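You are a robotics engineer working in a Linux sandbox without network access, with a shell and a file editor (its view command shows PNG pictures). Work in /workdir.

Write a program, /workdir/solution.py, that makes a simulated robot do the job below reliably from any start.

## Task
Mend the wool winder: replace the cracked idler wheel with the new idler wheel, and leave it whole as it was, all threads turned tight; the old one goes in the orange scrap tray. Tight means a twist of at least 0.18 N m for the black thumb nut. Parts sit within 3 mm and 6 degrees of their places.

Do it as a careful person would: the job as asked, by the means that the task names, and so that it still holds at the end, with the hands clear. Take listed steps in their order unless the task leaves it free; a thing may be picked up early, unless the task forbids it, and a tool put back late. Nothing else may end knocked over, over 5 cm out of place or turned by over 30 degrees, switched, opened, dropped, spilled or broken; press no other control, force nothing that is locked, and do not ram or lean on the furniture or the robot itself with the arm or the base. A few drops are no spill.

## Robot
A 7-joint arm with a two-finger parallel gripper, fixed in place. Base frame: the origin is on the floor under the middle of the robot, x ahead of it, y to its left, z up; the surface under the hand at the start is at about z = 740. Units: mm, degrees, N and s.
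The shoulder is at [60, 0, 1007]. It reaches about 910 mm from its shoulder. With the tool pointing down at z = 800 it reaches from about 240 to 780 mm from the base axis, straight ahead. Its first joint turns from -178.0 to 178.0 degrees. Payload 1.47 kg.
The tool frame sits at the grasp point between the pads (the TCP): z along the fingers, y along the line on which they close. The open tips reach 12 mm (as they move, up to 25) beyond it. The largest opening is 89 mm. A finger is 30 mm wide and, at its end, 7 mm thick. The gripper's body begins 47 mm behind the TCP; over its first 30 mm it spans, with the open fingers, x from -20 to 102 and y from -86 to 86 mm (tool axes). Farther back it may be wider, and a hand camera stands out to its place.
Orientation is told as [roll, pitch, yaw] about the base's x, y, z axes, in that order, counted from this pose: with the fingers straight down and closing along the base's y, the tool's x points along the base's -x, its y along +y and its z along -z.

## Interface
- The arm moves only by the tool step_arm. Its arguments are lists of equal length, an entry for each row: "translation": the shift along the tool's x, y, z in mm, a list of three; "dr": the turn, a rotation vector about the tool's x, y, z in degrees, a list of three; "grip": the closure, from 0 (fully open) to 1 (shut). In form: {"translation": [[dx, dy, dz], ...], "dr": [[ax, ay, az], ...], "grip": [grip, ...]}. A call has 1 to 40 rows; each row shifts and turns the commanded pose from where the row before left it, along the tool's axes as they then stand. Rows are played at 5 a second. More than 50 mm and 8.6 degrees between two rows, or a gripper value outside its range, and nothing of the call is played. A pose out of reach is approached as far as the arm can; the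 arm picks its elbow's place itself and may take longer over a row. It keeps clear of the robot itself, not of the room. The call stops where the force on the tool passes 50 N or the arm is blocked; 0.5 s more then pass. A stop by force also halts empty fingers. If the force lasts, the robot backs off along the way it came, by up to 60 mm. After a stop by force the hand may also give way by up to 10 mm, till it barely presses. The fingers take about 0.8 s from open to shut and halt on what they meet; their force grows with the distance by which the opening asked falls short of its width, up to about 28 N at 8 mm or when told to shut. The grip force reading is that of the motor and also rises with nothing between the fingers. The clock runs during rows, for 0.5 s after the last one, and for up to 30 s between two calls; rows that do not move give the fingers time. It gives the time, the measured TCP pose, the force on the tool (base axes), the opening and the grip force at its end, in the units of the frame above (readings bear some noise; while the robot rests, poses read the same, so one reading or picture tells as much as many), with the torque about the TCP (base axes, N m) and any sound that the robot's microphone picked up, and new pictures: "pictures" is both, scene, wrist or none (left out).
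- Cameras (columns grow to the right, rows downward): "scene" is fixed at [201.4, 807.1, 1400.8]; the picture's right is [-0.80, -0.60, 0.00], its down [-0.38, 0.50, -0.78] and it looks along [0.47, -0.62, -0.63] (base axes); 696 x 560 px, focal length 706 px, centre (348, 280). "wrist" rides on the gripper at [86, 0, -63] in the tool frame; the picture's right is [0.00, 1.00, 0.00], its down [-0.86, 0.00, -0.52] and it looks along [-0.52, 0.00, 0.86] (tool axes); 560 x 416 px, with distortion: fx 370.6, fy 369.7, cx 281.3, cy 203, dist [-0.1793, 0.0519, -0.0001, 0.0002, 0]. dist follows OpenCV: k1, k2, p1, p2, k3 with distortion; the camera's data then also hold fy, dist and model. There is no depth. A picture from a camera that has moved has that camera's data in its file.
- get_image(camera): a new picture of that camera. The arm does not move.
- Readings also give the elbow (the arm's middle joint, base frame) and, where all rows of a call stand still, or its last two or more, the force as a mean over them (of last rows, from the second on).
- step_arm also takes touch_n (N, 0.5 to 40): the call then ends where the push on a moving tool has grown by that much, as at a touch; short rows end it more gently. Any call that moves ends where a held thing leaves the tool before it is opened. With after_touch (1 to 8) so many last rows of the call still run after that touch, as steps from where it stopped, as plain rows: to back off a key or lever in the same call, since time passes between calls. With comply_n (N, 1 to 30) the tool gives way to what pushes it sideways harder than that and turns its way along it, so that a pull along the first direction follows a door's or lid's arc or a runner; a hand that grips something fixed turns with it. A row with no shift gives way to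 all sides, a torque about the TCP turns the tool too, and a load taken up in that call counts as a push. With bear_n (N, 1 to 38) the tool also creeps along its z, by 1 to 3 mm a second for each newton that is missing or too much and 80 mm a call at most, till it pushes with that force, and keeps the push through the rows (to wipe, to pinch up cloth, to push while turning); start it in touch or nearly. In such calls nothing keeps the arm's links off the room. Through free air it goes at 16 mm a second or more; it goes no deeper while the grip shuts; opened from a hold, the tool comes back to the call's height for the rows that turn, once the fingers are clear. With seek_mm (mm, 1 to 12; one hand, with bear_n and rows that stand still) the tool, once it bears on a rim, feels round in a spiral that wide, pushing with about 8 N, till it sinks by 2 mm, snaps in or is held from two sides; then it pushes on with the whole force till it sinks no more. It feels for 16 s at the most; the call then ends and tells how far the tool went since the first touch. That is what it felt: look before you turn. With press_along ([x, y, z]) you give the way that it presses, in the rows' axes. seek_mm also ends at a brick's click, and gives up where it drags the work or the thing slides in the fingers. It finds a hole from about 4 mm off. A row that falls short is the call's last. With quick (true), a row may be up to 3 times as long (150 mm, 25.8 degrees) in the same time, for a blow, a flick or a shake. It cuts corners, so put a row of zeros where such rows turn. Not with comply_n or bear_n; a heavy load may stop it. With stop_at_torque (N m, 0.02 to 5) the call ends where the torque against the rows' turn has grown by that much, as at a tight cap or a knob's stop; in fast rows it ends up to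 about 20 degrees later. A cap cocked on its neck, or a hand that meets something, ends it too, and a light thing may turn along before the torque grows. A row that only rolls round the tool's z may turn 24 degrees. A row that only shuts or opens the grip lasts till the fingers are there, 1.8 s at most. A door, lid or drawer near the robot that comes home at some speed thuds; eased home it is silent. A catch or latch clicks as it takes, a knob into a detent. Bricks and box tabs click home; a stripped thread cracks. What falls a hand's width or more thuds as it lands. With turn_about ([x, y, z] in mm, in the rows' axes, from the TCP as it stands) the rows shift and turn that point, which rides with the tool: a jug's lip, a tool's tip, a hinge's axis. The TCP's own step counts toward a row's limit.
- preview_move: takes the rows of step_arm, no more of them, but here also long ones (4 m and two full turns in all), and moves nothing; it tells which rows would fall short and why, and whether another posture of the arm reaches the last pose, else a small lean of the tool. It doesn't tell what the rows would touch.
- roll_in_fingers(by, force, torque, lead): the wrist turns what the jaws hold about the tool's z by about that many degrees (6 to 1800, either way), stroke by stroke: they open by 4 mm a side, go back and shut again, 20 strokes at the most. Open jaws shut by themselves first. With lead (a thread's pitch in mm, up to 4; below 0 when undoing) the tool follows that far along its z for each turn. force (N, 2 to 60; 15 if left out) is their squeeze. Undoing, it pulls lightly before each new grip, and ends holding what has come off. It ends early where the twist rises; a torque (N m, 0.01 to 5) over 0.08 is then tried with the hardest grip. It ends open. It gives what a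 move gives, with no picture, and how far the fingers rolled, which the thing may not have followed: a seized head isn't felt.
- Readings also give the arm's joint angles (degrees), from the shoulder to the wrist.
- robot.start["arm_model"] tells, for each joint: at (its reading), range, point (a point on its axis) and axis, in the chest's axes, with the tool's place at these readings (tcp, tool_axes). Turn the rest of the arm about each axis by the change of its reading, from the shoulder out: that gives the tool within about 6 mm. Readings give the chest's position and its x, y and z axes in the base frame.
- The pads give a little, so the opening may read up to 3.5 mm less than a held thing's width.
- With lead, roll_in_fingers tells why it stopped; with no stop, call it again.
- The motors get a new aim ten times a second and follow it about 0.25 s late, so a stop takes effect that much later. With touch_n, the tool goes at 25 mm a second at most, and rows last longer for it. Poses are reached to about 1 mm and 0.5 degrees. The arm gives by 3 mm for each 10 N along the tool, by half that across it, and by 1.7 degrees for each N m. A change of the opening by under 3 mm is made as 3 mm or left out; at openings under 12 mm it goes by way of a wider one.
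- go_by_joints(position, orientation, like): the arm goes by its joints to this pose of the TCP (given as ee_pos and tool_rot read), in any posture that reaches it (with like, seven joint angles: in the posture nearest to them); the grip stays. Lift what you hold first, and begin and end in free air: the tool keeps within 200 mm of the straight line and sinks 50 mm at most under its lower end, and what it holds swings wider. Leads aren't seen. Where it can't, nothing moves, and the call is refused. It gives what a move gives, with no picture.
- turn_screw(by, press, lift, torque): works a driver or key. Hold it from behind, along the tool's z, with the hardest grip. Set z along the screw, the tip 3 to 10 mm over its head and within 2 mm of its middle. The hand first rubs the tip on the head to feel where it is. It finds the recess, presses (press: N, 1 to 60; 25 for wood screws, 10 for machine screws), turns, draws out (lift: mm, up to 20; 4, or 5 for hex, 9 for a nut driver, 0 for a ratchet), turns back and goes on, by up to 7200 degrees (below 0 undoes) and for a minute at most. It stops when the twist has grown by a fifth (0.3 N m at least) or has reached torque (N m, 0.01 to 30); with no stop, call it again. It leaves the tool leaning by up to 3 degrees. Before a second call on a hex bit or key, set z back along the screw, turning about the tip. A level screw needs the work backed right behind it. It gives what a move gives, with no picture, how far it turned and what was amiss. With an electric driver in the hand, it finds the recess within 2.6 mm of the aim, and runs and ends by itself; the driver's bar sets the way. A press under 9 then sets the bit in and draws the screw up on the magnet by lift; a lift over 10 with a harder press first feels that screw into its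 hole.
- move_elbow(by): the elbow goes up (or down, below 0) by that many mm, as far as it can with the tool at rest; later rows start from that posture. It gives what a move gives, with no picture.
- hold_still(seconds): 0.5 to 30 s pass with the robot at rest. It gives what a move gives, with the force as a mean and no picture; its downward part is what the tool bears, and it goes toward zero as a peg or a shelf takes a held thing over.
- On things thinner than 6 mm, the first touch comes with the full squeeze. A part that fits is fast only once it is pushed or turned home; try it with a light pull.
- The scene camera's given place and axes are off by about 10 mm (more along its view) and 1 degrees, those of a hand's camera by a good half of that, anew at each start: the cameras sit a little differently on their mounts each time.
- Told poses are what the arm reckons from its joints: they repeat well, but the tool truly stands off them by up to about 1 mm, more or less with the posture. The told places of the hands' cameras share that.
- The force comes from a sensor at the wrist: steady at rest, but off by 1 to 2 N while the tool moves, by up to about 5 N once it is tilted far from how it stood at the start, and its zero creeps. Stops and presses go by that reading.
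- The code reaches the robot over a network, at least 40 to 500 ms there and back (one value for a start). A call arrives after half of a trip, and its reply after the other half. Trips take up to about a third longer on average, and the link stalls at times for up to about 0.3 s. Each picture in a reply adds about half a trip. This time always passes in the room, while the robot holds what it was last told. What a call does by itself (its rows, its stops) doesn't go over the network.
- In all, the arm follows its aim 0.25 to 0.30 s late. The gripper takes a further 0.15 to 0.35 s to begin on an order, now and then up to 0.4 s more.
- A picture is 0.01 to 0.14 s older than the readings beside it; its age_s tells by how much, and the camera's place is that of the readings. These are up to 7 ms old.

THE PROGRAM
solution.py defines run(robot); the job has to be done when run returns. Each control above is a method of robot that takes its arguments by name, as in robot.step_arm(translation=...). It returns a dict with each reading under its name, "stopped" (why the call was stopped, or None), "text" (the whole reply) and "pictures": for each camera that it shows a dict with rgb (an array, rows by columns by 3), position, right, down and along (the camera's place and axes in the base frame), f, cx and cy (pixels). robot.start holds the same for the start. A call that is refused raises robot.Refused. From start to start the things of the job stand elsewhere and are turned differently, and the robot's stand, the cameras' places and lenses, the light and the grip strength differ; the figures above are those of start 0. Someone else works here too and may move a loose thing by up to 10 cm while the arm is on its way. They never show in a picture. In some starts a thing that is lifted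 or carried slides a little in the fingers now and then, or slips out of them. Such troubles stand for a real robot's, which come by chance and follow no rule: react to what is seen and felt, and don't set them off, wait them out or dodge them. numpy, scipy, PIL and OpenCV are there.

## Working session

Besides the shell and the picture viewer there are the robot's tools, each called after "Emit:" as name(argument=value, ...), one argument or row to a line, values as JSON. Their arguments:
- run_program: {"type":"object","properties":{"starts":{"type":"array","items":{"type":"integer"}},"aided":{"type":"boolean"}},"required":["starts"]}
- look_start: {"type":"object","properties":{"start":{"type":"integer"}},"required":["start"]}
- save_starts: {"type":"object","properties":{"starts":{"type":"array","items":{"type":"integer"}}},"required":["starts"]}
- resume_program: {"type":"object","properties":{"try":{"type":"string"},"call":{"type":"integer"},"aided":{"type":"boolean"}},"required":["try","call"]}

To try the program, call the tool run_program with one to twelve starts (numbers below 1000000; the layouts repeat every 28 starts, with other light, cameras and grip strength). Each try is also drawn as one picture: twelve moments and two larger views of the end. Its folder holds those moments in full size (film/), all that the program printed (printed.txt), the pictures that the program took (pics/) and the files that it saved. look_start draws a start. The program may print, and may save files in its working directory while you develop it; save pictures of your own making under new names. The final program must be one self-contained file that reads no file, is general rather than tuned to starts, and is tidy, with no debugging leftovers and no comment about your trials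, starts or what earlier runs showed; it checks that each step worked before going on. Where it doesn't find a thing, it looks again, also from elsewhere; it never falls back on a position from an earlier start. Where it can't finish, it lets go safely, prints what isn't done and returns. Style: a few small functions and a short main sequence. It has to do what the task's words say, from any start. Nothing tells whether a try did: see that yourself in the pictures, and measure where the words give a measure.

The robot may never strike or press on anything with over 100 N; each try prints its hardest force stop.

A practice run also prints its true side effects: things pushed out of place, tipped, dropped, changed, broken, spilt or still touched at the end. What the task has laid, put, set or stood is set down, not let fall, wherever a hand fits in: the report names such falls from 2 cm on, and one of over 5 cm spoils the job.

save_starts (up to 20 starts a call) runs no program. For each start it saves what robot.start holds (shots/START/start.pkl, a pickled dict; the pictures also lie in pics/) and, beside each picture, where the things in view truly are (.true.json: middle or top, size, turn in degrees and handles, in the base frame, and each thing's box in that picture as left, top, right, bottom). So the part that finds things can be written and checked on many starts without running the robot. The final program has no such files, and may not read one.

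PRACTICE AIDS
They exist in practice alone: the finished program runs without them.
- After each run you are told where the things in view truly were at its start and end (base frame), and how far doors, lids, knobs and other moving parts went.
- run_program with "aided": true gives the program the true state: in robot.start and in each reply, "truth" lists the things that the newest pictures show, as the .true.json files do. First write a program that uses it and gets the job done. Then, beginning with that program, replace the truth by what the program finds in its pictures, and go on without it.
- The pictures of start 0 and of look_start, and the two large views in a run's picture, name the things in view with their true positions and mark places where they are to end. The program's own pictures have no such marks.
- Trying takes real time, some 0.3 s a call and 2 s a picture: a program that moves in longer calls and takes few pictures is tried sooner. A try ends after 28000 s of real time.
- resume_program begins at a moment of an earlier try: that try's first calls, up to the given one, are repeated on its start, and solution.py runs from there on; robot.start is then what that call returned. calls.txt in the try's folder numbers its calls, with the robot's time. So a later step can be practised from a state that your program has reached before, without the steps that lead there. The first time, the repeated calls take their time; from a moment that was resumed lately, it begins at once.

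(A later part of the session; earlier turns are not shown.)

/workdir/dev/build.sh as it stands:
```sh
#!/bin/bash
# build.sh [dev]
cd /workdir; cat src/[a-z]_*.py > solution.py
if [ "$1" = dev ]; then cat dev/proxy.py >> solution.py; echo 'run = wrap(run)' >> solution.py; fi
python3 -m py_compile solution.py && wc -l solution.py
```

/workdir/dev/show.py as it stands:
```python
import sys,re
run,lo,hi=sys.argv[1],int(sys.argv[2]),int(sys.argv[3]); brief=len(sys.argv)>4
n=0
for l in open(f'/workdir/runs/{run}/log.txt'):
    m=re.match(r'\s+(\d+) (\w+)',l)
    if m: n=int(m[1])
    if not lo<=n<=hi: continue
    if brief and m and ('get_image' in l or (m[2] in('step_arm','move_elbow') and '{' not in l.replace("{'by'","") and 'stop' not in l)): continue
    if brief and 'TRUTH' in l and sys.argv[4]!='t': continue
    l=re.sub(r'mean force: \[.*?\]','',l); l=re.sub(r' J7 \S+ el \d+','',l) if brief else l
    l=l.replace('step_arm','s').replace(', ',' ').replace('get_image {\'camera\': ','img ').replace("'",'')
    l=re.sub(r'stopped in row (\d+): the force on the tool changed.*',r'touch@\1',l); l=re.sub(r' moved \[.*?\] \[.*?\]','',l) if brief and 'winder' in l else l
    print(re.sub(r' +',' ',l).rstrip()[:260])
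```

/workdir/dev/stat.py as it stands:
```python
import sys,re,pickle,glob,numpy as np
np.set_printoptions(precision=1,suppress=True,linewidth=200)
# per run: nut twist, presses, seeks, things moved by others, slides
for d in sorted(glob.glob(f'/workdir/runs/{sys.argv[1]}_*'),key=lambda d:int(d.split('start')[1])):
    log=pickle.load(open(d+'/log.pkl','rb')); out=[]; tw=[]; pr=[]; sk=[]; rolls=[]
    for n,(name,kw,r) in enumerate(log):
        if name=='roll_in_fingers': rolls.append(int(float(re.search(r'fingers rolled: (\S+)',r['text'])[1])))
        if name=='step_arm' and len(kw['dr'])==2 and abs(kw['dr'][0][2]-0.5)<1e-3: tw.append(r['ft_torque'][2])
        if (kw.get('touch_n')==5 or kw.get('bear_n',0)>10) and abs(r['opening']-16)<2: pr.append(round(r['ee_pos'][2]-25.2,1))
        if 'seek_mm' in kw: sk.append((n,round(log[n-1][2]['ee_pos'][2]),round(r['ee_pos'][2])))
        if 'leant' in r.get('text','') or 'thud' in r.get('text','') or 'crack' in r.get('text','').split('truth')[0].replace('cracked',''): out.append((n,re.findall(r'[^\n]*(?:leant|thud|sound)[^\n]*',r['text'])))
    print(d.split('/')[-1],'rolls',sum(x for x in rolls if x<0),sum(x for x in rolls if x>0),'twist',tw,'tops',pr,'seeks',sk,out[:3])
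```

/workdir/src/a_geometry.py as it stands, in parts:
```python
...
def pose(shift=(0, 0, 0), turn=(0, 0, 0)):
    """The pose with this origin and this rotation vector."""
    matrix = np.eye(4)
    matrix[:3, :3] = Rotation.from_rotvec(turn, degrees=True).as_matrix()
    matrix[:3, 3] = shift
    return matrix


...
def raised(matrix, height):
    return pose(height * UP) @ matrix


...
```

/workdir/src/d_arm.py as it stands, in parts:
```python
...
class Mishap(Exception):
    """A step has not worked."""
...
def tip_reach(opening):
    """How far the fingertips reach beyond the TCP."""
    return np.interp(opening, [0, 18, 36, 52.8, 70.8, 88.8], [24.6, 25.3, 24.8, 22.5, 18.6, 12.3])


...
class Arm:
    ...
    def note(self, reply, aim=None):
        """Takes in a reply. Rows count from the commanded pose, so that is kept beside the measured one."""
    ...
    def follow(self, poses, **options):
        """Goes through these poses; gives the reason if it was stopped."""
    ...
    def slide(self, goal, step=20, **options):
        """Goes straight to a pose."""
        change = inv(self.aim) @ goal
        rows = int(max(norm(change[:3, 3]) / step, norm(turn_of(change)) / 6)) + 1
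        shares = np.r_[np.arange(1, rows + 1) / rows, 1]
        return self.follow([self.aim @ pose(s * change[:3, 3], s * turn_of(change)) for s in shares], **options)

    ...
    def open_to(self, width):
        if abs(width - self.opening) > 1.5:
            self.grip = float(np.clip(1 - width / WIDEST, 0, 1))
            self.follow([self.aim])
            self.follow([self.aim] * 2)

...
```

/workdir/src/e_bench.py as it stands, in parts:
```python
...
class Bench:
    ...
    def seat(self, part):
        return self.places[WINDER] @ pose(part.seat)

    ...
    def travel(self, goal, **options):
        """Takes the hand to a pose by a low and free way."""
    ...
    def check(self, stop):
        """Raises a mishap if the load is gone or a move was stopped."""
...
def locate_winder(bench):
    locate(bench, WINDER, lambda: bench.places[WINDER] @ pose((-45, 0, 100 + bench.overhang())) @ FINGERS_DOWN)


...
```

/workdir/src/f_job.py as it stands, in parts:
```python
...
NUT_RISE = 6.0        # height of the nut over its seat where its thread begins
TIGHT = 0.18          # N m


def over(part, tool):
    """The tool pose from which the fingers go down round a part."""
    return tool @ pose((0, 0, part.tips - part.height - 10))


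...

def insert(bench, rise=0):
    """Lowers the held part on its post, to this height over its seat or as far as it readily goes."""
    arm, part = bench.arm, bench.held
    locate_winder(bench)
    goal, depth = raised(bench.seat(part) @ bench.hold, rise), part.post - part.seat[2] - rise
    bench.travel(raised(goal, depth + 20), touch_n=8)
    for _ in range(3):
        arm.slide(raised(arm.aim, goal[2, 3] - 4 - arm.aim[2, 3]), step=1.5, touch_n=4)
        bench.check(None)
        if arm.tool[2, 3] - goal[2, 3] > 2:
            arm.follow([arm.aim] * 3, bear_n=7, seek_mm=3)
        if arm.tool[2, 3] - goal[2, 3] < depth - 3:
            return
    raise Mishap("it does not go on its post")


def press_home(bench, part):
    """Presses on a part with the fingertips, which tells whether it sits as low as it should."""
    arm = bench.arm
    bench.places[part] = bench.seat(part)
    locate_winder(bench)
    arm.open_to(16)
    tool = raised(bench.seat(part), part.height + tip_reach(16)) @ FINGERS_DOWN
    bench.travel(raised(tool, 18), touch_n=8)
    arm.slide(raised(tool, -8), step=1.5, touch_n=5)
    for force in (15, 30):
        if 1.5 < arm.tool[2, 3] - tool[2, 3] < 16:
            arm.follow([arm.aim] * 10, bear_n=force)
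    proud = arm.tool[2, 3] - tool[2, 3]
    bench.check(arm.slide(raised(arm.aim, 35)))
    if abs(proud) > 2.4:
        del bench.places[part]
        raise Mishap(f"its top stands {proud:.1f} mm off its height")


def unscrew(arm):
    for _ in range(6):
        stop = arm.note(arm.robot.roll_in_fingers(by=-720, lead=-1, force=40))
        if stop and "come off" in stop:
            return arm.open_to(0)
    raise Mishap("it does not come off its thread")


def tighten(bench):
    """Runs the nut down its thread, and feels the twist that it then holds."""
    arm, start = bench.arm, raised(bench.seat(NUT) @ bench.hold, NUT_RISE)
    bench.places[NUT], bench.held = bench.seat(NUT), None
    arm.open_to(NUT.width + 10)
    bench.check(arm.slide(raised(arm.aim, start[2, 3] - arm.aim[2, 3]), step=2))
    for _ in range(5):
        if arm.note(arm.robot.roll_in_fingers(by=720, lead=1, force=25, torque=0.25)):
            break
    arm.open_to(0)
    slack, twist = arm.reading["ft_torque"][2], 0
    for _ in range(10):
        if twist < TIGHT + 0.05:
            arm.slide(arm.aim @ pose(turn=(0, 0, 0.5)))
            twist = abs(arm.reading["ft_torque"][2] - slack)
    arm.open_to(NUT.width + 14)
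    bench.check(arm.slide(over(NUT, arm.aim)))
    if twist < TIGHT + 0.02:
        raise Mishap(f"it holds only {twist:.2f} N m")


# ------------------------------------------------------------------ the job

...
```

```bash
cd /workdir && python3 - <<'E'
import re
s=open('src/f_job.py').read()
a=s.index('def insert('); b=s.index('def unscrew(')
s=s[:a]+'''def insert(bench, rise=0):
    """Lowers the held part on its post, to this height over its seat or as far as it readily goes."""
    arm, part = bench.arm, bench.held
    locate_winder(bench)
    goal, depth = raised(bench.seat(part) @ bench.hold, rise), part.post - part.seat[2] - rise
    bench.travel(raised(goal, depth + 20), touch_n=8)
    for _ in range(3):
        touched = arm.slide(raised(arm.aim, goal[2, 3] - 8 - arm.aim[2, 3]), step=1.5, touch_n=4)
        bench.check(None)
        if touched and arm.tool[2, 3] - goal[2, 3] > 2:
            arm.follow([arm.aim] * 3, bear_n=7, seek_mm=3)
        if touched and arm.tool[2, 3] - goal[2, 3] < depth - 3:
            return
    raise Mishap("it does not go on its post")


def press_home(bench, part):
    """Presses on a part with the fingertips, which tells whether it sits as low as it should."""
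    arm, opening = bench.arm, max(16, 0.45 * part.width)
    bench.places[part] = bench.seat(part)
    locate_winder(bench)
    arm.open_to(opening)
    tool = raised(bench.seat(part), part.height + tip_reach(opening)) @ FINGERS_DOWN
    bench.travel(raised(tool, 18), touch_n=8)
    arm.slide(raised(tool, -8), step=1.5, touch_n=5)
    for force in (15, 35):
        if 1.5 < arm.tool[2, 3] - tool[2, 3] < 16:
            arm.follow([arm.aim] * 10, bear_n=force)
    proud = arm.tool[2, 3] - tool[2, 3]
    arm.slide(raised(arm.aim, 35))
    if abs(proud) > 3:
        del bench.places[part]
        raise Mishap(f"its top stands {proud:.1f} mm off its height")


'''+s[b:]
a=s.index('def tighten('); b=s.index('# ------------------------------------------------------------------ the job')
s=s[:a]+'''def twist_held(arm):
    """Turns the nut on by small steps, and gives the most twist that it takes."""
    arm.slide(arm.aim @ pose(turn=(0, 0, -30)))
    slack, twist = arm.reading["ft_torque"][2], 0
    arm.open_to(0)
    for _ in range(30):
        if twist < FIRM:
            arm.slide(arm.aim @ pose(turn=(0, 0, 1.5)))
            twist = max(twist, arm.reading["ft_torque"][2] - slack)
    arm.open_to(NUT.width + 14)
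    return twist


def tighten(bench):
    """Runs the nut down its thread until it is felt to be tight."""
    arm, start = bench.arm, raised(bench.seat(NUT) @ bench.hold, NUT_RISE)
    bench.places[NUT], bench.held = bench.seat(NUT), None
    arm.open_to(NUT.width + 10)
    bench.check(arm.slide(raised(arm.aim, start[2, 3] - arm.aim[2, 3]), step=2))
    for _ in range(7):
        stop = arm.note(arm.robot.roll_in_fingers(by=720, lead=1, force=25, torque=FIRM))
        if stop and twist_held(arm) > TIGHT + 0.04:
            return bench.check(arm.slide(over(NUT, arm.aim)))
    raise Mishap("it does not come tight")


'''+s[b:]
s=s.replace("TIGHT = 0.18          # N m\n","TIGHT = 0.18          # N m, the least twist for the nut\nFIRM = 0.3            # N m, the twist that is aimed at\n")
open('src/f_job.py','w').write(s)
s=open('dev/stat.py').read()
s=s.replace("abs(kw['dr'][0][2]-0.5)<1e-3","abs(kw['dr'][0][2]-1.5)<1e-3").replace("and abs(r['opening']-16)<2: pr.append(round(r['ee_pos'][2]-25.2,1))","and 14<r['opening']<27.2 and kw['grip'][0]<1: pr.append(round(r['ee_pos'][2]-25.2,1))")
open('dev/stat.py','w').write(s)
E
dev/build.sh dev
```

```text
1123 solution.py
```

Emit:
run_program(
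  starts=[46,47,53,56,61,62,63,64,65,66,67,68],
  aided=true,
)

```text
start 46: the program ran to its end; ended at 575 s after 179 calls; force stops 2, the hardest at 71 N; side effects: wd scrap was pushed out of place; picture: runs/016_start46/film.png
truly, at the start (base frame, mm): wool winder base middle [440.0, -492.0, 791.0], turned 59.0 degrees; crank wheel middle [401.0, -556.0, 784.0], turned 59.0 degrees; cone spindle middle [465.0, -451.0, 795.0], turned 59.0 degrees; new idler wheel middle [256.0, -659.0, 751.0], turned 40.0 degrees; wheel guard middle [440.0, -492.0, 782.0], turned 59.0 degrees; blue winding cone middle [465.0, -451.0, 850.0], turned 59.0 degrees; black thumb nut middle [440.0, -492.0, 793.0], turned 59.0 degrees; cracked idler wheel middle [440.0, -492.0, 770.0], turned 59.0 degrees; orange scrap tray inside top [659.0, -263.0, 744.0], turned 69.0 degrees; winder leaflet middle [284.0, -307.0, 873.0], turned 45.0 degrees; orange scrap tray middle [659.0, -263.0, 755.0], turned 69.0 degrees
truly, at the end (base frame, mm): wool winder base middle [542.0, -283.0, 791.0], turned 37.0 degrees; crank wheel middle [482.0, -328.0, 784.0], turned 37.0 degrees; cone spindle middle [580.0, -254.0, 795.0], turned 37.0 degrees; new idler wheel middle [542.0, -283.0, 770.0], turned 77.0 degrees; wheel guard middle [658.0, -173.0, 744.0], turned -5.0 degrees; blue winding cone middle [631.0, -414.0, 784.0], turned 75.0 degrees; black thumb nut middle [288.0, -534.0, 746.0], turned -90.0 degrees; cracked idler wheel middle [736.0, -218.0, 751.0], turned 127.0 degrees; orange scrap tray inside top [737.0, -218.0, 744.0], turned 37.0 degrees; orange scrap tray middle [737.0, -218.0, 755.0], turned 37.0 degrees
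#125 wheel guard: stopped in row 14: the force on the tool passed its limit at 71 N (the readings are from after the stop); the commanded pose is now the measured one
#129 wheel guard: stopped in row 7: the force on the tool passed its limit at 60 N (the readings are from after the stop); the commanded pose is now the measured one
#139 wheel guard: stopped in row 1: the force on the tool changed by as much as was asked; the commanded pose now lies on the row's line, as far along as the tool got
#152 wheel guard: the wheel guard does not stay in its place
#160 wheel guard: stopped in row 6: the force on the tool changed by as much as was asked; the commanded pose now lies on the row's line, as far along as the tool got
#168 wheel guard: stopped in row 4: the force on the tool changed by as much as was asked; the commanded pose now lies on the row's line, as far along as the tool got
#176 wheel guard: stopped in row 4: the force on the tool changed by as much as was asked; the commanded pose now lies on the row's line, as far along as the tool got
#180 Not done: put on the wheel guard
#180 Not done: put on the black thumb nut
#180 Not done: put on the blue winding cone
#180 real 687.443457365036 cpu 23.663802128

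start 47: the program ran to its end; ended at 3459 s after 746 calls; force stops 0; side effects: none; picture: runs/016_start47/film.png
truly, at the start (base frame, mm): wool winder base middle [573.0, 328.0, 791.0], turned 120.0 degrees; crank wheel middle [610.0, 264.0, 784.0], turned 120.0 degrees; cone spindle middle [549.0, 370.0, 795.0], turned 120.0 degrees; new idler wheel middle [856.0, 240.0, 751.0], turned 117.0 degrees; wheel guard middle [573.0, 328.0, 782.0], turned 120.0 degrees; blue winding cone middle [549.0, 370.0, 850.0], turned 120.0 degrees; black thumb nut middle [573.0, 328.0, 793.0], turned 120.0 degrees; cracked idler wheel middle [573.0, 328.0, 770.0], turned 120.0 degrees; orange scrap tray inside top [415.0, 514.0, 744.0], turned 134.0 degrees; winder leaflet middle [427.0, 173.0, 873.0], turned 136.0 degrees
truly, at the end (base frame, mm): wool winder base middle [572.0, 327.0, 791.0], turned 120.0 degrees; crank wheel middle [609.0, 263.0, 784.0], turned 120.0 degrees; cone spindle middle [547.0, 369.0, 795.0], turned 121.0 degrees; new idler wheel middle [571.0, 327.0, 770.0], turned 58.0 degrees; wheel guard middle [572.0, 328.0, 782.0], turned -120.0 degrees; blue winding cone middle [548.0, 369.0, 850.0], turned 120.0 degrees; black thumb nut middle [572.0, 327.0, 793.0], turned -26.0 degrees; cracked idler wheel middle [414.0, 515.0, 751.0], turned -137.0 degrees; orange scrap tray inside top [415.0, 514.0, 744.0], turned 134.0 degrees; winder leaflet middle [428.0, 174.0, 873.0], turned 135.0 degrees; white spares dish middle [857.0, 243.0, 744.0], turned 117.0 degrees
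#35 blue winding cone: the wool winder does not stay in its place
#56 blue winding cone: the wool winder does not stay in its place
#77 blue winding cone: the wool winder does not stay in its place
#98 blue winding cone: the wool winder does not stay in its place
#242 wheel guard: it was not between the fingers
#321 black thumb nut: its top stands 3.1 mm off its height
#383 black thumb nut: its top stands 3.3 mm off its height
#464 black thumb nut: its top stands 3.3 mm off its height
#523 black thumb nut: its top stands 3.2 mm off its height
#616 blue winding cone: the wool winder does not stay in its place
#637 blue winding cone: the wool winder does not stay in its place
#658 blue winding cone: the wool winder does not stay in its place
#680 blue winding cone: the wool winder does not stay in its place
#701 blue winding cone: the wool winder does not stay in its place
#722 blue winding cone: the wool winder does not stay in its place
#743 blue winding cone: the wool winder does not stay in its place
#747 Not done: put on the blue winding cone
#747 real 4659.976085662842 cpu 71.435947991

start 53: the program ran to its end; ended at 784 s after 219 calls; force stops 0; side effects: none; picture: runs/016_start53/film.png
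truly, at the start (base frame, mm): wool winder base middle [646.0, 263.0, 791.0], turned -106.0 degrees; crank wheel middle [666.0, 335.0, 784.0], turned -106.0 degrees; cone spindle middle [633.0, 216.0, 795.0], turned -106.0 degrees; new idler wheel middle [561.0, 517.0, 751.0], turned -96.0 degrees; wheel guard middle [646.0, 263.0, 782.0], turned -106.0 degrees; blue winding cone middle [633.0, 216.0, 850.0], turned -106.0 degrees; black thumb nut middle [646.0, 263.0, 793.0], turned -106.0 degrees; cracked idler wheel middle [646.0, 263.0, 770.0], turned -106.0 degrees; orange scrap tray inside top [624.0, -5.0, 744.0], turned -100.0 degrees; orange scrap tray middle [624.0, -5.0, 755.0], turned -100.0 degrees
truly, at the end (base frame, mm): wool winder base middle [645.0, 263.0, 791.0], turned -106.0 degrees; crank wheel middle [665.0, 335.0, 784.0], turned -106.0 degrees; cone spindle middle [632.0, 217.0, 795.0], turned -105.0 degrees; new idler wheel middle [645.0, 263.0, 770.0], turned -61.0 degrees; wheel guard middle [645.0, 262.0, 782.0], turned -119.0 degrees; blue winding cone middle [633.0, 217.0, 850.0], turned -91.0 degrees; black thumb nut middle [645.0, 263.0, 793.0], turned -115.0 degrees; cracked idler wheel middle [624.0, -5.0, 751.0], turned 170.0 degrees; orange scrap tray inside top [624.0, -5.0, 744.0], turned -100.0 degrees; winder leaflet middle [869.0, 190.0, 873.0], turned -89.0 degrees; orange scrap tray middle [624.0, -5.0, 755.0], turned -100.0 degrees; white spares dish middle [561.0, 517.0, 744.0], turned -96.0 degrees
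#220 real 992.9034311771393 cpu 20.885709807

start 56: the program ran to its end; ended at 901 s after 229 calls; force stops 0; side effects: none; picture: runs/016_start56/film.png
truly, at the start (base frame, mm): wool winder base middle [675.0, 313.0, 791.0], turned -97.0 degrees; crank wheel middle [684.0, 387.0, 784.0], turned -97.0 degrees; cone spindle middle [670.0, 265.0, 795.0], turned -97.0 degrees; new idler wheel middle [632.0, 583.0, 751.0], turned -91.0 degrees; wheel guard middle [675.0, 313.0, 782.0], turned -97.0 degrees; blue winding cone middle [670.0, 265.0, 850.0], turned -97.0 degrees; black thumb nut middle [675.0, 313.0, 793.0], turned -97.0 degrees; cracked idler wheel middle [675.0, 313.0, 770.0], turned -97.0 degrees; orange scrap tray inside top [642.0, 62.0, 744.0], turned -99.0 degrees; orange scrap tray middle [642.0, 62.0, 755.0], turned -99.0 degrees
truly, at the end (base frame, mm): wool winder base middle [675.0, 313.0, 791.0], turned -97.0 degrees; crank wheel middle [684.0, 387.0, 784.0], turned -97.0 degrees; cone spindle middle [669.0, 264.0, 795.0], turned -98.0 degrees; new idler wheel middle [675.0, 312.0, 770.0], turned -48.0 degrees; wheel guard middle [676.0, 313.0, 782.0], turned -5.0 degrees; blue winding cone middle [669.0, 264.0, 850.0], turned -97.0 degrees; black thumb nut middle [675.0, 313.0, 793.0], turned -107.0 degrees; cracked idler wheel middle [643.0, 62.0, 751.0], turned 172.0 degrees; orange scrap tray inside top [642.0, 62.0, 744.0], turned -99.0 degrees; winder leaflet middle [868.0, 374.0, 873.0], turned -88.0 degrees; orange scrap tray middle [642.0, 62.0, 755.0], turned -99.0 degrees
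#230 real 1149.0641560554504 cpu 20.088149536

start 61: the program ran to its end; ended at 883 s after 243 calls; force stops 0; side effects: none; picture: runs/016_start61/film.png
truly, at the start (base frame, mm): wool winder base middle [679.0, 292.0, 791.0], turned -97.0 degrees; crank wheel middle [688.0, 366.0, 784.0], turned -97.0 degrees; cone spindle middle [674.0, 244.0, 795.0], turned -97.0 degrees; new idler wheel middle [617.0, 525.0, 751.0], turned -94.0 degrees; wheel guard middle [679.0, 292.0, 782.0], turned -97.0 degrees; blue winding cone middle [674.0, 244.0, 850.0], turned -97.0 degrees; black thumb nut middle [679.0, 292.0, 793.0], turned -97.0 degrees; cracked idler wheel middle [679.0, 292.0, 770.0], turned -97.0 degrees; orange scrap tray inside top [605.0, -2.0, 744.0], turned -105.0 degrees; white spares dish middle [617.0, 525.0, 744.0], turned -94.0 degrees
truly, at the end (base frame, mm): wool winder base middle [677.0, 291.0, 791.0], turned -97.0 degrees; crank wheel middle [686.0, 365.0, 784.0], turned -97.0 degrees; cone spindle middle [672.0, 243.0, 795.0], turned -97.0 degrees; wheel guard middle [677.0, 291.0, 782.0], turned -91.0 degrees; blue winding cone middle [672.0, 243.0, 850.0], turned -97.0 degrees; black thumb nut middle [677.0, 291.0, 793.0], turned 37.0 degrees; cracked idler wheel middle [605.0, -3.0, 751.0], turned 165.0 degrees; orange scrap tray inside top [605.0, -2.0, 744.0], turned -105.0 degrees; winder leaflet middle [886.0, 328.0, 873.0], turned -91.0 degrees; orange scrap tray middle [605.0, -2.0, 755.0], turned -105.0 degrees; white spares dish middle [617.0, 525.0, 744.0], turned -94.0 degrees
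#166 black thumb nut: it has slipped out of the fingers
#244 real 1020.9830558300018 cpu 22.843331858

start 62: the program ran to its end; ended at 807 s after 218 calls; force stops 0; side effects: none; picture: runs/016_start62/film.png
truly, at the start (base frame, mm): wool winder base middle [670.0, 331.0, 791.0], turned -71.0 degrees; crank wheel middle [646.0, 402.0, 784.0], turned -71.0 degrees; cone spindle middle [686.0, 286.0, 795.0], turned -71.0 degrees; new idler wheel middle [636.0, 593.0, 751.0], turned -60.0 degrees; wheel guard middle [670.0, 331.0, 782.0], turned -71.0 degrees; blue winding cone middle [686.0, 286.0, 850.0], turned -71.0 degrees; black thumb nut middle [670.0, 331.0, 793.0], turned -71.0 degrees; cracked idler wheel middle [670.0, 331.0, 770.0], turned -71.0 degrees; orange scrap tray inside top [641.0, 42.0, 744.0], turned -119.0 degrees; orange scrap tray middle [641.0, 42.0, 755.0], turned -119.0 degrees
truly, at the end (base frame, mm): wool winder base middle [670.0, 331.0, 791.0], turned -71.0 degrees; crank wheel middle [646.0, 402.0, 784.0], turned -71.0 degrees; cone spindle middle [686.0, 285.0, 795.0], turned -72.0 degrees; new idler wheel middle [671.0, 332.0, 770.0], turned -27.0 degrees; wheel guard middle [671.0, 330.0, 782.0], turned -69.0 degrees; blue winding cone middle [687.0, 286.0, 850.0], turned -54.0 degrees; black thumb nut middle [670.0, 331.0, 793.0], turned -90.0 degrees; cracked idler wheel middle [644.0, 42.0, 751.0], turned -29.0 degrees; orange scrap tray inside top [642.0, 42.0, 744.0], turned -119.0 degrees; winder leaflet middle [885.0, 297.0, 873.0], turned -90.0 degrees; orange scrap tray middle [642.0, 42.0, 755.0], turned -119.0 degrees; white spares dish middle [637.0, 593.0, 744.0], turned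 -61.0 degrees
#219 real 961.7037150859833 cpu 19.580082995

start 63: the program ran to its end; ended at 729 s after 205 calls; force stops 0; side effects: none; picture: runs/016_start63/film.png
truly, at the start (base frame, mm): wool winder base middle [678.0, 76.0, 791.0], turned -86.0 degrees; crank wheel middle [673.0, 150.0, 784.0], turned -86.0 degrees; cone spindle middle [682.0, 27.0, 795.0], turned -86.0 degrees; new idler wheel middle [650.0, 335.0, 751.0], turned -96.0 degrees; wheel guard middle [678.0, 76.0, 782.0], turned -86.0 degrees; blue winding cone middle [682.0, 27.0, 850.0], turned -86.0 degrees; black thumb nut middle [678.0, 76.0, 793.0], turned -86.0 degrees; cracked idler wheel middle [678.0, 76.0, 770.0], turned -86.0 degrees; orange scrap tray inside top [666.0, -247.0, 744.0], turned -72.0 degrees
truly, at the end (base frame, mm): wool winder base middle [678.0, 75.0, 791.0], turned -86.0 degrees; crank wheel middle [673.0, 150.0, 784.0], turned -86.0 degrees; cone spindle middle [682.0, 27.0, 795.0], turned -86.0 degrees; new idler wheel middle [678.0, 75.0, 770.0], turned -47.0 degrees; wheel guard middle [679.0, 76.0, 782.0], turned -86.0 degrees; blue winding cone middle [682.0, 27.0, 850.0], turned -70.0 degrees; black thumb nut middle [678.0, 75.0, 793.0], turned -97.0 degrees; cracked idler wheel middle [664.0, -247.0, 751.0], turned -161.0 degrees; orange scrap tray inside top [666.0, -247.0, 744.0], turned -72.0 degrees; winder leaflet middle [914.0, 93.0, 873.0], turned -89.0 degrees; orange scrap tray middle [666.0, -247.0, 755.0], turned -72.0 degrees; white spares dish middle [649.0, 335.0, 744.0], turned -96.0 degrees
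#206 real 887.4378759860992 cpu 20.817077722

start 64: the program ran to its end; ended at 773 s after 218 calls; force stops 0; side effects: none; picture: runs/016_start64/film.png
truly, at the start (base frame, mm): wool winder base middle [707.0, 247.0, 791.0], turned -110.0 degrees; crank wheel middle [732.0, 317.0, 784.0], turned -110.0 degrees; cone spindle middle [691.0, 201.0, 795.0], turned -110.0 degrees; new idler wheel middle [673.0, 506.0, 751.0], turned -58.0 degrees; wheel guard middle [707.0, 247.0, 782.0], turned -110.0 degrees; blue winding cone middle [691.0, 201.0, 850.0], turned -110.0 degrees; black thumb nut middle [707.0, 247.0, 793.0], turned -110.0 degrees; cracked idler wheel middle [707.0, 247.0, 770.0], turned -110.0 degrees; orange scrap tray inside top [685.0, -38.0, 744.0], turned -61.0 degrees
truly, at the end (base frame, mm): wool winder base middle [707.0, 247.0, 791.0], turned -110.0 degrees; crank wheel middle [732.0, 317.0, 784.0], turned -110.0 degrees; cone spindle middle [690.0, 201.0, 795.0], turned -110.0 degrees; new idler wheel middle [707.0, 246.0, 770.0], turned -63.0 degrees; wheel guard middle [707.0, 246.0, 782.0], turned -110.0 degrees; blue winding cone middle [691.0, 200.0, 850.0], turned -110.0 degrees; black thumb nut middle [707.0, 247.0, 793.0], turned -102.0 degrees; cracked idler wheel middle [684.0, -39.0, 751.0], turned -151.0 degrees; orange scrap tray inside top [685.0, -38.0, 744.0], turned -61.0 degrees; winder leaflet middle [931.0, 248.0, 873.0], turned -90.0 degrees; orange scrap tray middle [685.0, -38.0, 755.0], turned -61.0 degrees; white spares dish middle [672.0, 506.0, 744.0], turned -58.0 degrees
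#219 real 927.4936852455139 cpu 20.442152343

start 65: the program ran to its end; ended at 772 s after 224 calls; force stops 0; side effects: none; picture: runs/016_start65/film.png
truly, at the start (base frame, mm): wool winder base middle [679.0, 286.0, 791.0], turned -77.0 degrees; crank wheel middle [663.0, 359.0, 784.0], turned -77.0 degrees; cone spindle middle [690.0, 239.0, 795.0], turned -77.0 degrees; new idler wheel middle [628.0, 535.0, 751.0], turned -84.0 degrees; wheel guard middle [679.0, 286.0, 782.0], turned -77.0 degrees; blue winding cone middle [690.0, 239.0, 850.0], turned -77.0 degrees; black thumb nut middle [679.0, 286.0, 793.0], turned -77.0 degrees; cracked idler wheel middle [679.0, 286.0, 770.0], turned -77.0 degrees; orange scrap tray inside top [631.0, 53.0, 744.0], turned -94.0 degrees
truly, at the end (base frame, mm): wool winder base middle [679.0, 286.0, 791.0], turned -77.0 degrees; crank wheel middle [663.0, 359.0, 784.0], turned -77.0 degrees; cone spindle middle [690.0, 239.0, 795.0], turned -78.0 degrees; new idler wheel middle [680.0, 286.0, 770.0], turned -41.0 degrees; wheel guard middle [679.0, 287.0, 782.0], turned -77.0 degrees; blue winding cone middle [690.0, 239.0, 850.0], turned -77.0 degrees; black thumb nut middle [679.0, 286.0, 793.0], turned -102.0 degrees; cracked idler wheel middle [631.0, 53.0, 751.0], turned 176.0 degrees; orange scrap tray inside top [632.0, 53.0, 744.0], turned -94.0 degrees; winder leaflet middle [877.0, 308.0, 873.0], turned -91.0 degrees; orange scrap tray middle [632.0, 53.0, 755.0], turned -94.0 degrees
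#225 real 971.6306707859039 cpu 19.981813163

start 66: the program ran to its end; ended at 846 s after 264 calls; force stops 0; side effects: none; picture: runs/016_start66/film.png
truly, at the start (base frame, mm): wool winder base middle [643.0, 359.0, 791.0], turned -68.0 degrees; crank wheel middle [615.0, 428.0, 784.0], turned -68.0 degrees; cone spindle middle [661.0, 314.0, 795.0], turned -68.0 degrees; new idler wheel middle [629.0, 581.0, 751.0], turned -98.0 degrees; wheel guard middle [643.0, 359.0, 782.0], turned -68.0 degrees; blue winding cone middle [661.0, 314.0, 850.0], turned -68.0 degrees; black thumb nut middle [643.0, 359.0, 793.0], turned -68.0 degrees; cracked idler wheel middle [643.0, 359.0, 770.0], turned -68.0 degrees; orange scrap tray inside top [614.0, 74.0, 744.0], turned -67.0 degrees; orange scrap tray middle [614.0, 74.0, 755.0], turned -67.0 degrees
truly, at the end (base frame, mm): wool winder base middle [643.0, 359.0, 791.0], turned -68.0 degrees; crank wheel middle [615.0, 428.0, 784.0], turned -68.0 degrees; cone spindle middle [661.0, 314.0, 795.0], turned -68.0 degrees; new idler wheel middle [643.0, 359.0, 770.0], turned -17.0 degrees; wheel guard middle [644.0, 358.0, 782.0], turned 103.0 degrees; blue winding cone middle [662.0, 314.0, 850.0], turned -68.0 degrees; black thumb nut middle [643.0, 359.0, 793.0], turned 67.0 degrees; cracked idler wheel middle [615.0, 74.0, 751.0], turned -157.0 degrees; orange scrap tray inside top [614.0, 74.0, 744.0], turned -67.0 degrees; winder leaflet middle [866.0, 350.0, 873.0], turned -89.0 degrees; orange scrap tray middle [614.0, 74.0, 755.0], turned -67.0 degrees; white spares dish middle [629.0, 581.0, 744.0], turned -98.0 degrees
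#138 wheel guard: it was not between the fingers
#187 black thumb nut: it has slipped out of the fingers
#265 real 1033.5676035881042 cpu 25.514776886

start 67: the program ran to its end; ended at 720 s after 204 calls; force stops 0; side effects: none; picture: runs/016_start67/film.png
truly, at the start (base frame, mm): wool winder base middle [538.0, 158.0, 791.0], turned 104.0 degrees; crank wheel middle [556.0, 85.0, 784.0], turned 104.0 degrees; cone spindle middle [526.0, 205.0, 795.0], turned 104.0 degrees; new idler wheel middle [622.0, -98.0, 751.0], turned 118.0 degrees; wheel guard middle [538.0, 158.0, 782.0], turned 104.0 degrees; blue winding cone middle [526.0, 205.0, 850.0], turned 104.0 degrees; black thumb nut middle [538.0, 158.0, 793.0], turned 104.0 degrees; cracked idler wheel middle [538.0, 158.0, 770.0], turned 104.0 degrees; orange scrap tray inside top [568.0, 448.0, 744.0], turned 113.0 degrees; winder leaflet middle [337.0, 298.0, 873.0], turned 91.0 degrees; white spares dish middle [622.0, -98.0, 744.0], turned 118.0 degrees
truly, at the end (base frame, mm): wool winder base middle [537.0, 157.0, 791.0], turned 104.0 degrees; crank wheel middle [555.0, 85.0, 784.0], turned 104.0 degrees; cone spindle middle [526.0, 205.0, 795.0], turned 104.0 degrees; new idler wheel middle [537.0, 157.0, 770.0], turned 101.0 degrees; wheel guard middle [538.0, 157.0, 782.0], turned 104.0 degrees; blue winding cone middle [526.0, 205.0, 850.0], turned 104.0 degrees; black thumb nut middle [537.0, 157.0, 793.0], turned 93.0 degrees; cracked idler wheel middle [567.0, 448.0, 751.0], turned -157.0 degrees; orange scrap tray inside top [568.0, 448.0, 744.0], turned 113.0 degrees; winder leaflet middle [337.0, 298.0, 873.0], turned 91.0 degrees; orange scrap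 tray middle [568.0, 448.0, 755.0], turned 113.0 degrees
#205 real 924.6490054130554 cpu 19.29094424

start 68: the program ran to its end; ended at 792 s after 218 calls; force stops 0; side effects: none; picture: runs/016_start68/film.png
truly, at the start (base frame, mm): wool winder base middle [668.0, 172.0, 791.0], turned -99.0 degrees; crank wheel middle [679.0, 246.0, 784.0], turned -99.0 degrees; cone spindle middle [661.0, 124.0, 795.0], turned -99.0 degrees; new idler wheel middle [702.0, 459.0, 751.0], turned -65.0 degrees; wheel guard middle [668.0, 172.0, 782.0], turned -99.0 degrees; blue winding cone middle [661.0, 124.0, 850.0], turned -99.0 degrees; black thumb nut middle [668.0, 172.0, 793.0], turned -99.0 degrees; cracked idler wheel middle [668.0, 172.0, 770.0], turned -99.0 degrees; orange scrap tray inside top [647.0, -70.0, 744.0], turned -95.0 degrees; orange scrap tray middle [647.0, -70.0, 755.0], turned -95.0 degrees
truly, at the end (base frame, mm): wool winder base middle [668.0, 172.0, 791.0], turned -99.0 degrees; crank wheel middle [679.0, 246.0, 784.0], turned -99.0 degrees; cone spindle middle [660.0, 124.0, 795.0], turned -99.0 degrees; new idler wheel middle [668.0, 172.0, 770.0], turned -45.0 degrees; wheel guard middle [669.0, 172.0, 782.0], turned -100.0 degrees; blue winding cone middle [660.0, 123.0, 850.0], turned -99.0 degrees; black thumb nut middle [668.0, 172.0, 793.0], turned -108.0 degrees; cracked idler wheel middle [646.0, -70.0, 751.0], turned 175.0 degrees; orange scrap tray inside top [647.0, -70.0, 744.0], turned -95.0 degrees; orange scrap tray middle [647.0, -70.0, 755.0], turned -95.0 degrees; winder leaflet middle [923.0, 265.0, 873.0], turned -92.0 degrees
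#219 real 967.0120673179626 cpu 21.183939539
```

```bash
cd /workdir && python3 dev/show.py 016_start46 108 131 | cut -c1-250
```

```text
 108 s 4 t 434.6 p [257.6 -658.8 784.7] r [0.1 -0.1 0.1] F [-0.2 -0.2 -0.5] Tz 0.0 o 51.8 J7 94.3 el 1111
 109 move_elbow 0 {by: 13.417494848444676} t 436.1 p [257.7 -658.8 784.7] r [0.1 -0.1 0.1] F [-0.2 -0.3 -0.2] Tz 0.02 o 51.8 J7 98.7 el 1120
 TRUTH moved new idler wheel [257.0 -658.0 766.0] -> [417.0 -530.0 846.0] tilt 0
 110 s 13 t 439.5 p [417.4 -530.0 864.9] r [0.1 0.1 58.9] F [-0.2 -0.4 -0.2] Tz 0.01 o 51.8 J7 62.2 el 1202
 111 img wrist}
 fit wool winder 1 0.92 [ 440.5 -491.3 740. ] moved [0.1 0.2 0. ] [ 0. 0. -0.1] err [ 0.5 0.7 -0.2] z 0.0 tilt 0.0/0
 SPOT wool winder True like 0.69 err [ 0.5 0.7 -0.2] z 0.0 tilt 0.0/0
 TRUTH moved new idler wheel [417.0 -530.0 846.0] -> [440.0 -491.0 824.0] tilt 0
 112 s 5 {touch_n: 8} t 443.0 p [440.3 -491.7 842.4] r [0.1 0.1 58.8] F [-0.4 -0.2 -0.2] Tz 0.01 o 51.8 J7 65.9 el 1211
 TRUTH moved new idler wheel [440.0 -491.0 824.0] -> [440.0 -492.0 770.0] tilt 0
 113 s 40 {touch_n: 4} t 451.6 p [440.3 -491.9 788.6] r [0.1 0.1 58.8] F [-0.4 -0.3 0.5] Tz 0.01 o 51.8 J7 65.4 el 1192 touch@39
 114 s 1 t 453.3 p [440.3 -491.9 788.5] r [0.1 0.1 58.8] F [-0.2 -0.2 0.1] Tz 0.01 o 65.9 J7 65.4 el 1192
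 115 s 2 t 454.5 p [440.3 -491.9 788.6] r [0.1 0.1 58.8] F [-0.5 -0.4 0.1] Tz 0.01 o 65.9 J7 65.4 el 1192
 116 s 3 t 455.9 p [440.3 -492.1 810.1] r [0.1 0.2 58.8] F [-0.4 -0.1 0.2] Tz 0.01 o 65.9 J7 65.5 el 1200
 117 s 5 t 457.8 p [416.5 -529.2 864.9] r [0.1 0.1 58.8] F [-0.3 -0.4 0.0] Tz 0.01 o 65.9 J7 61.8 el 1203
 118 img wrist}
 fit wool winder 1 0.75 [ 440.7 -491.4 740. ] moved [ 0. -0.2 0. ] [0. 0. 0.] err [ 0.7 0.6 -0.2] z 0.0 tilt 0.0/0
 SPOT wool winder True like 0.73 err [ 0.7 0.6 -0.2] z 0.0 tilt 0.0/0
 119 s 1 t 460.4 p [417.0 -528.8 865.2] r [-0.1 0.0 58.8] F [-0.6 -0.4 -0.1] Tz 0.01 o 24.0 J7 61.7 el 1203
 120 s 2 t 461.7 p [417.0 -528.8 865.1] r [-0.1 0.0 58.8] F [-0.6 -0.1 -0.1] Tz 0.01 o 24.0 J7 61.7 el 1203
 121 s 5 {touch_n: 8} t 465.4 p [441.1 -491.4 819.9] r [-0.1 0.0 58.8] F [-0.5 0.1 0.1] Tz 0.01 o 24.0 J7 65.2 el 1204
 122 s 19 {touch_n: 5} t 469.4 p [441.1 -491.9 803.6] r [-0.1 0.0 58.8] F [-0.4 -0.1 0.3] Tz 0.02 o 24.0 J7 64.9 el 1198 touch@16
 123 s 3 t 470.8 p [441.1 -491.5 838.6] r [-0.1 0.0 58.8] F [-0.4 -0.1 -0.1] Tz 0.0 o 24.0 J7 65.1 el 1210
STEP put_on wheel guard
 TRUTH moved wool winder base [440.0 -492.0 791.0] -> [464.0 -425.0 791.0] tilt 0
 TRUTH moved crank wheel [401.0 -556.0 784.0] -> [421.0 -486.0 784.0] tilt 0
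 TRUTH moved cone spindle [465.0 -451.0 795.0] -> [492.0 -385.0 795.0] tilt 0
 TRUTH moved new idler wheel [440.0 -492.0 770.0] -> [464.0 -424.0 770.0] tilt 0
 TRUTH moved wheel guard [525.0 -324.0 744.0] -> [548.0 -289.0 744.0] tilt 0
 124 s 14 t 474.8 p [527.3 -333.2 878.7] r [0.5 1.0 90.1] F [0.6 -0.9 0.3] Tz 0.02 o 24.0 J7 54.5 el 1252 stops so far: 1 the hardest at 71 N;stopped in row 14: the force on the tool passed its limit at 71 N (the readings are from after the stop); th
PRINT wheel guard: stopped in row 14: the force on the tool passed its limit at 71 N (the readings are from after the stop); the commanded pose is now the measured one
 125 s 1 t 476.0 p [526.0 -333.9 877.9] r [-0.1 1.1 89.9] F [-0.5 -0.4 0.2] Tz 0.02 o 38.1 J7 54.4 el 1253 ;stops so far: 1 the hardest at 71 N
 126 s 2 t 477.2 p [526.0 -333.9 878.1] r [-0.1 1.1 89.9] F [-0.4 -0.3 0.2] Tz 0.02 o 38.1 J7 54.4 el 1253 ;stops so far: 1 the hardest at 71 N
 127 s 12 t 480.5 p [527.0 -334.1 933.4] r [-0.1 1.1 89.9] F [-0.3 -0.1 0.1] Tz 0.01 o 38.1 J7 54.3 el 1262 stops so far: 1 the hardest at 71 N
 128 s 7 t 483.0 p [531.3 -330.1 879.5] r [0.3 0.3 89.8] F [-0.1 -0.3 2.6] Tz 0.02 o 38.4 J7 54.4 el 1250 stops so far: 2 the hardest at 71 N;stopped in row 7: the force on the tool passed its limit at 60 N (the readings are from after the stop); the
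PRINT wheel guard: stopped in row 7: the force on the tool passed its limit at 60 N (the readings are from after the stop); the commanded pose is now the measured one
 129 s 1 t 484.2 p [531.4 -329.7 879.1] r [-0.3 0.6 89.8] F [-0.5 -0.4 0.6] Tz 0.02 o 52.5 J7 54.3 el 1252 ;stops so far: 2 the hardest at 71 N
 130 s 2 t 485.4 p [531.5 -329.7 879.1] r [-0.3 0.6 89.8] F [-0.3 -0.2 0.3] Tz 0.02 o 52.5 J7 54.3 el 1252 ;stops so far: 2 the hardest at 71 N
 131 s 12 t 488.7 p [530.9 -329.5 934.2] r [-0.3 0.6 89.8] F [-0.3 -0.3 -0.2] Tz 0.01 o 52.5 J7 54.4 el 1261 stops so far: 2 the hardest at 71 N
```

```bash
cd /workdir && python3 dev/show.py 016_start47 0 56 b | cut -c1-230 | head -70
```

```text
 0 start 0 t 0.0 p [418.5 6.8 1063.1] r [0.2 -0.1 0.4] F [0.2 0.1 -0.1] Tz 0.0 o 88.7
STEP survey wool winder
 search wool winder 1 0.75 [560. 337.8 740. ] err [-13. 9.8 0. ] z 0.0 tilt 0.0/0
 3 go_by_joints 0 {position: [560.0 337.77777777777777 1140.0] orientation: [1.6523515524615482 -1.6516648615119243 -10.982607529256471] like: [np.float64(34.0412119314979) 20 0 60 0 90 np.float64(-135.0)]} t 5.4 p [560.6 337.9 11
 search wool winder 4 0.81 [575.6 326.7 740. ] err [ 2.6 -1.3 1.7] z 0.0 tilt 0.0/0
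 fit wool winder 4 0.82 [575.2 328.6 740. ] err [2.2 0.6 0.4] z 0.0 tilt 0.0/0 mount [-3.5 3.6 -0.3] [0.72 -0.27 -0.11]
 search leaflet 4 0.84 [423.6 164. 740. ] err [-3.4 -9. -1.6] z 0.0 tilt 0.0/0
 fit leaflet 4 0.57 [426.9 168.4 740. ] moved [ 0.8 -5.4 0. ] [0. 0. 0.2] err [-0.1 -4.6 -1.4] z 0.0 tilt 0.0/0
 fit leaflet 4 0.75 [428.9 171.2 740. ] moved [ 1.4 -8.9 0. ] [0. 0. 1.2] err [ 1.9 -1.8 -0.4] z 0.0 tilt 0.0/0
 SPOT leaflet True like 0.67 err [ 1.9 -1.8 -0.4] z 0.0 tilt 0.0/0
 fit wool winder 7 0.78 [575. 328.7 740. ] err [2. 0.7 0.5] z 0.0 tilt 0.0/0 mount [-5.5 1.4 -1.3] [0.39 -0.01 -0.02]
 search orange scrap tray 4 0.94 [410.2 513.3 740. ] err [-4.8 -0.7 1. ] z 0.0 tilt 0.0/None
 fit orange scrap tray 4 0.82 [415.3 514.1 740. ] moved [-3.1 -4.1 0. ] [ 0. 0. -0.7] err [0.3 0.1 0.3] z 0.0 tilt 0.0/None
 fit orange scrap tray 4 0.83 [415.3 514. 740. ] moved [-3.1 -4.1 0. ] [ 0. 0. -0.6] err [0.3 0. 0.4] z 0.0 tilt 0.0/None
 SPOT orange scrap tray True like 0.92 err [0.3 0. 0.4] z 0.0 tilt 0.0/None
 search spares dish 4 0.94 [858.2 240. 740. ] err [ 2.2 0. -88.7] z 0.0 tilt 0.0/0
 fit spares dish 4 0.67 [862.4 242.3 740. ] moved [4.8 0. 0. ] [ 0. 0. -0.9] err [ 6.4 2.3 -89.5] z 0.0 tilt 0.0/0
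 fit spares dish 4 0.83 [864.2 239. 740. ] moved [ 4.8 -3.8 0. ] [ 0. 0. -1.] err [ 8.2 -1. -89.6] z 0.0 tilt 0.0/0
 SPOT spares dish True like 0.94 err [ 8.2 -1. -89.6] z 0.0 tilt 0.0/0
 fit new idler wheel 4 0.12 [575.8 325.8 763. ] moved [-2.9 0.8 0. ] [0. 0. 0.] err [-280.2 85.8 0. ] z 19.0 tilt 0.0/0
 search new idler wheel 4 0.84 [858.9 241.3 744. ] err [ 2.9 1.3 -0. ] z 0.0 tilt 0.0/0
 fit new idler wheel 4 0.86 [860.2 241.1 744. ] moved [ 1.3 -0.2 0. ] [0. 0. 0.] err [ 4.2 1.1 -0. ] z 0.0 tilt 0.0/0
 fit new idler wheel 4 0.87 [860.1 241.1 744. ] moved [ 1.3 -0.2 0. ] [0. 0. 0.] err [ 4.1 1.1 -0. ] z 0.0 tilt 0.0/0
 SPOT new idler wheel True like 0.82 err [ 4.1 1.1 -0. ] z 0.0 tilt 0.0/0
STEP take_off blue winding cone
 fit wool winder 1 0.58 [574.7 328.9 740. ] err [1.7 0.9 0.6] z 0.0 tilt 0.0/0
 search wool winder 1 0.62 [641.7 215.3 740. ] err [ 68.7 -112.7 -180. ] z 0.0 tilt 0.0/0
 fit wool winder 1 0.23 [641.3 215.5 740. ] err [ 68.3 -112.5 -179.8] z 0.0 tilt 0.0/0
 fit wool winder 1 0.79 [649.6 201. 740. ] err [ 76.6 -127. -179.9] z 0.0 tilt 0.0/0
 SPOT wool winder True like 0.58 err [ 76.6 -127. -179.9] z 0.0 tilt 0.0/0
 fit wool winder 1 0.17 [649.5 199.9 740. ] err [ 76.5 -128.1 -178.9] z 0.0 tilt 0.0/0
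 search wool winder 1 0.64 [580.7 314.3 740. ] err [ 7.7 -13.7 5. ] z 0.0 tilt 0.0/0
 fit wool winder 1 0.17 [576.8 320.3 740. ] err [ 3.8 -7.7 2.1] z 0.0 tilt 0.0/0
 fit wool winder 1 0.66 [573.1 327.7 740. ] err [ 0.1 -0.3 0.6] z 0.0 tilt 0.0/0
 SPOT wool winder True like 0.51 err [ 0.1 -0.3 0.6] z 0.0 tilt 0.0/0
 fit wool winder 1 0.53 [574.2 329.7 740. ] err [1.2 1.7 0.4] z 0.0 tilt 0.0/0
 search wool winder 1 0.62 [648.6 203.3 740. ] err [ 75.6 -124.7 176.7] z 0.0 tilt 0.0/0
 fit wool winder 1 0.78 [648.8 200.6 740. ] err [ 75.8 -127.4 179.6] z 0.0 tilt 0.0/0
 fit wool winder 1 0.74 [649.3 201. 740. ] err [ 76.3 -127. -179.9] z 0.0 tilt 0.0/0
 SPOT wool winder True like 0.58 err [ 75.8 -127.4 179.6] z 0.0 tilt 0.0/0
 fit wool winder 1 0.16 [649.8 200.1 740. ] err [ 76.8 -127.9 -178.6] z 0.0 tilt 0.0/0
 search wool winder 1 0.63 [577.7 309.5 740. ] err [ 4.7 -18.5 8.3] z 0.0 tilt 0.0/0
 fit wool winder 1 0.18 [580.6 314.7 740. ] err [ 7.6 -13.3 1.1] z 0.0 tilt 0.0/0
 fit wool winder 1 0.63 [572.8 327.6 740. ] err [-0.2 -0.4 0.9] z 0.0 tilt 0.0/0
 SPOT wool winder True like 0.51 err [-0.2 -0.4 0.9] z 0.0 tilt 0.0/0
PRINT blue winding cone: the wool winder does not stay in its place
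 fit wool winder 1 0.58 [574.5 329.5 740. ] err [1.5 1.5 0.5] z 0.0 tilt 0.0/0
 search wool winder 1 0.62 [648.3 203.1 740. ] err [ 75.3 -124.9 176.7] z 0.0 tilt 0.0/0
 fit wool winder 1 0.87 [649.8 201. 740. ] err [ 76.8 -127. -179.7] z 0.0 tilt 0.0/0
 fit wool winder 1 0.88 [650.1 201.2 740. ] err [ 77.1 -126.8 -179.4] z 0.0 tilt 0.0/0
 SPOT wool winder True like 0.58 err [ 77.1 -126.8 -179.4] z 0.0 tilt 0.0/0
 fit wool winder 1 0.18 [649.3 199.4 740. ] err [ 76.3 -128.6 -179.3] z 0.0 tilt 0.0/0
 search wool winder 1 0.64 [581.2 314.5 740. ] err [ 8.2 -13.5 5. ] z 0.0 tilt 0.0/0
 fit wool winder 1 0.13 [577.7 318.4 740. ] err [ 4.7 -9.6 3.7] z 0.0 tilt 0.0/0
 fit wool winder 1 0.67 [573.4 327.6 740. ] err [ 0.4 -0.4 0.6] z 0.0 tilt 0.0/0
 SPOT wool winder True like 0.51 err [ 0.4 -0.4 0.6] z 0.0 tilt 0.0/0
 fit wool winder 1 0.58 [574.5 329.3 740. ] err [1.5 1.3 0.5] z 0.0 tilt 0.0/0
 search wool winder 1 0.62 [649. 203.1 740. ] err [ 76. -124.9 176.7] z 0.0 tilt 0.0/0
 fit wool winder 1 0.86 [649.7 200.7 740. ] err [ 76.7 -127.3 -179.9] z 0.0 tilt 0.0/0
 fit wool winder 1 0.84 [650.4 201.2 740. ] err [ 77.4 -126.8 -179.1] z 0.0 tilt 0.0/0
 SPOT wool winder True like 0.58 err [ 76.7 -127.3 -179.9] z 0.0 tilt 0.0/0
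 fit wool winder 1 0.16 [649.8 200. 740. ] err [ 76.8 -128. -178.4] z 0.0 tilt 0.0/0
 search wool winder 1 0.64 [580.8 314.1 740. ] err [ 7.8 -13.9 5. ] z 0.0 tilt 0.0/0
 fit wool winder 1 0.13 [578.4 317. 740. ] err [ 5.4 -11. 2.3] z 0.0 tilt 0.0/0
 fit wool winder 1 0.62 [572.4 327.3 740. ] err [-0.6 -0.7 1. ] z 0.0 tilt 0.0/0
 SPOT wool winder True like 0.50 err [-0.6 -0.7 1. ] z 0.0 tilt 0.0/0
PRINT blue winding cone: the wool winder does not stay in its place
```

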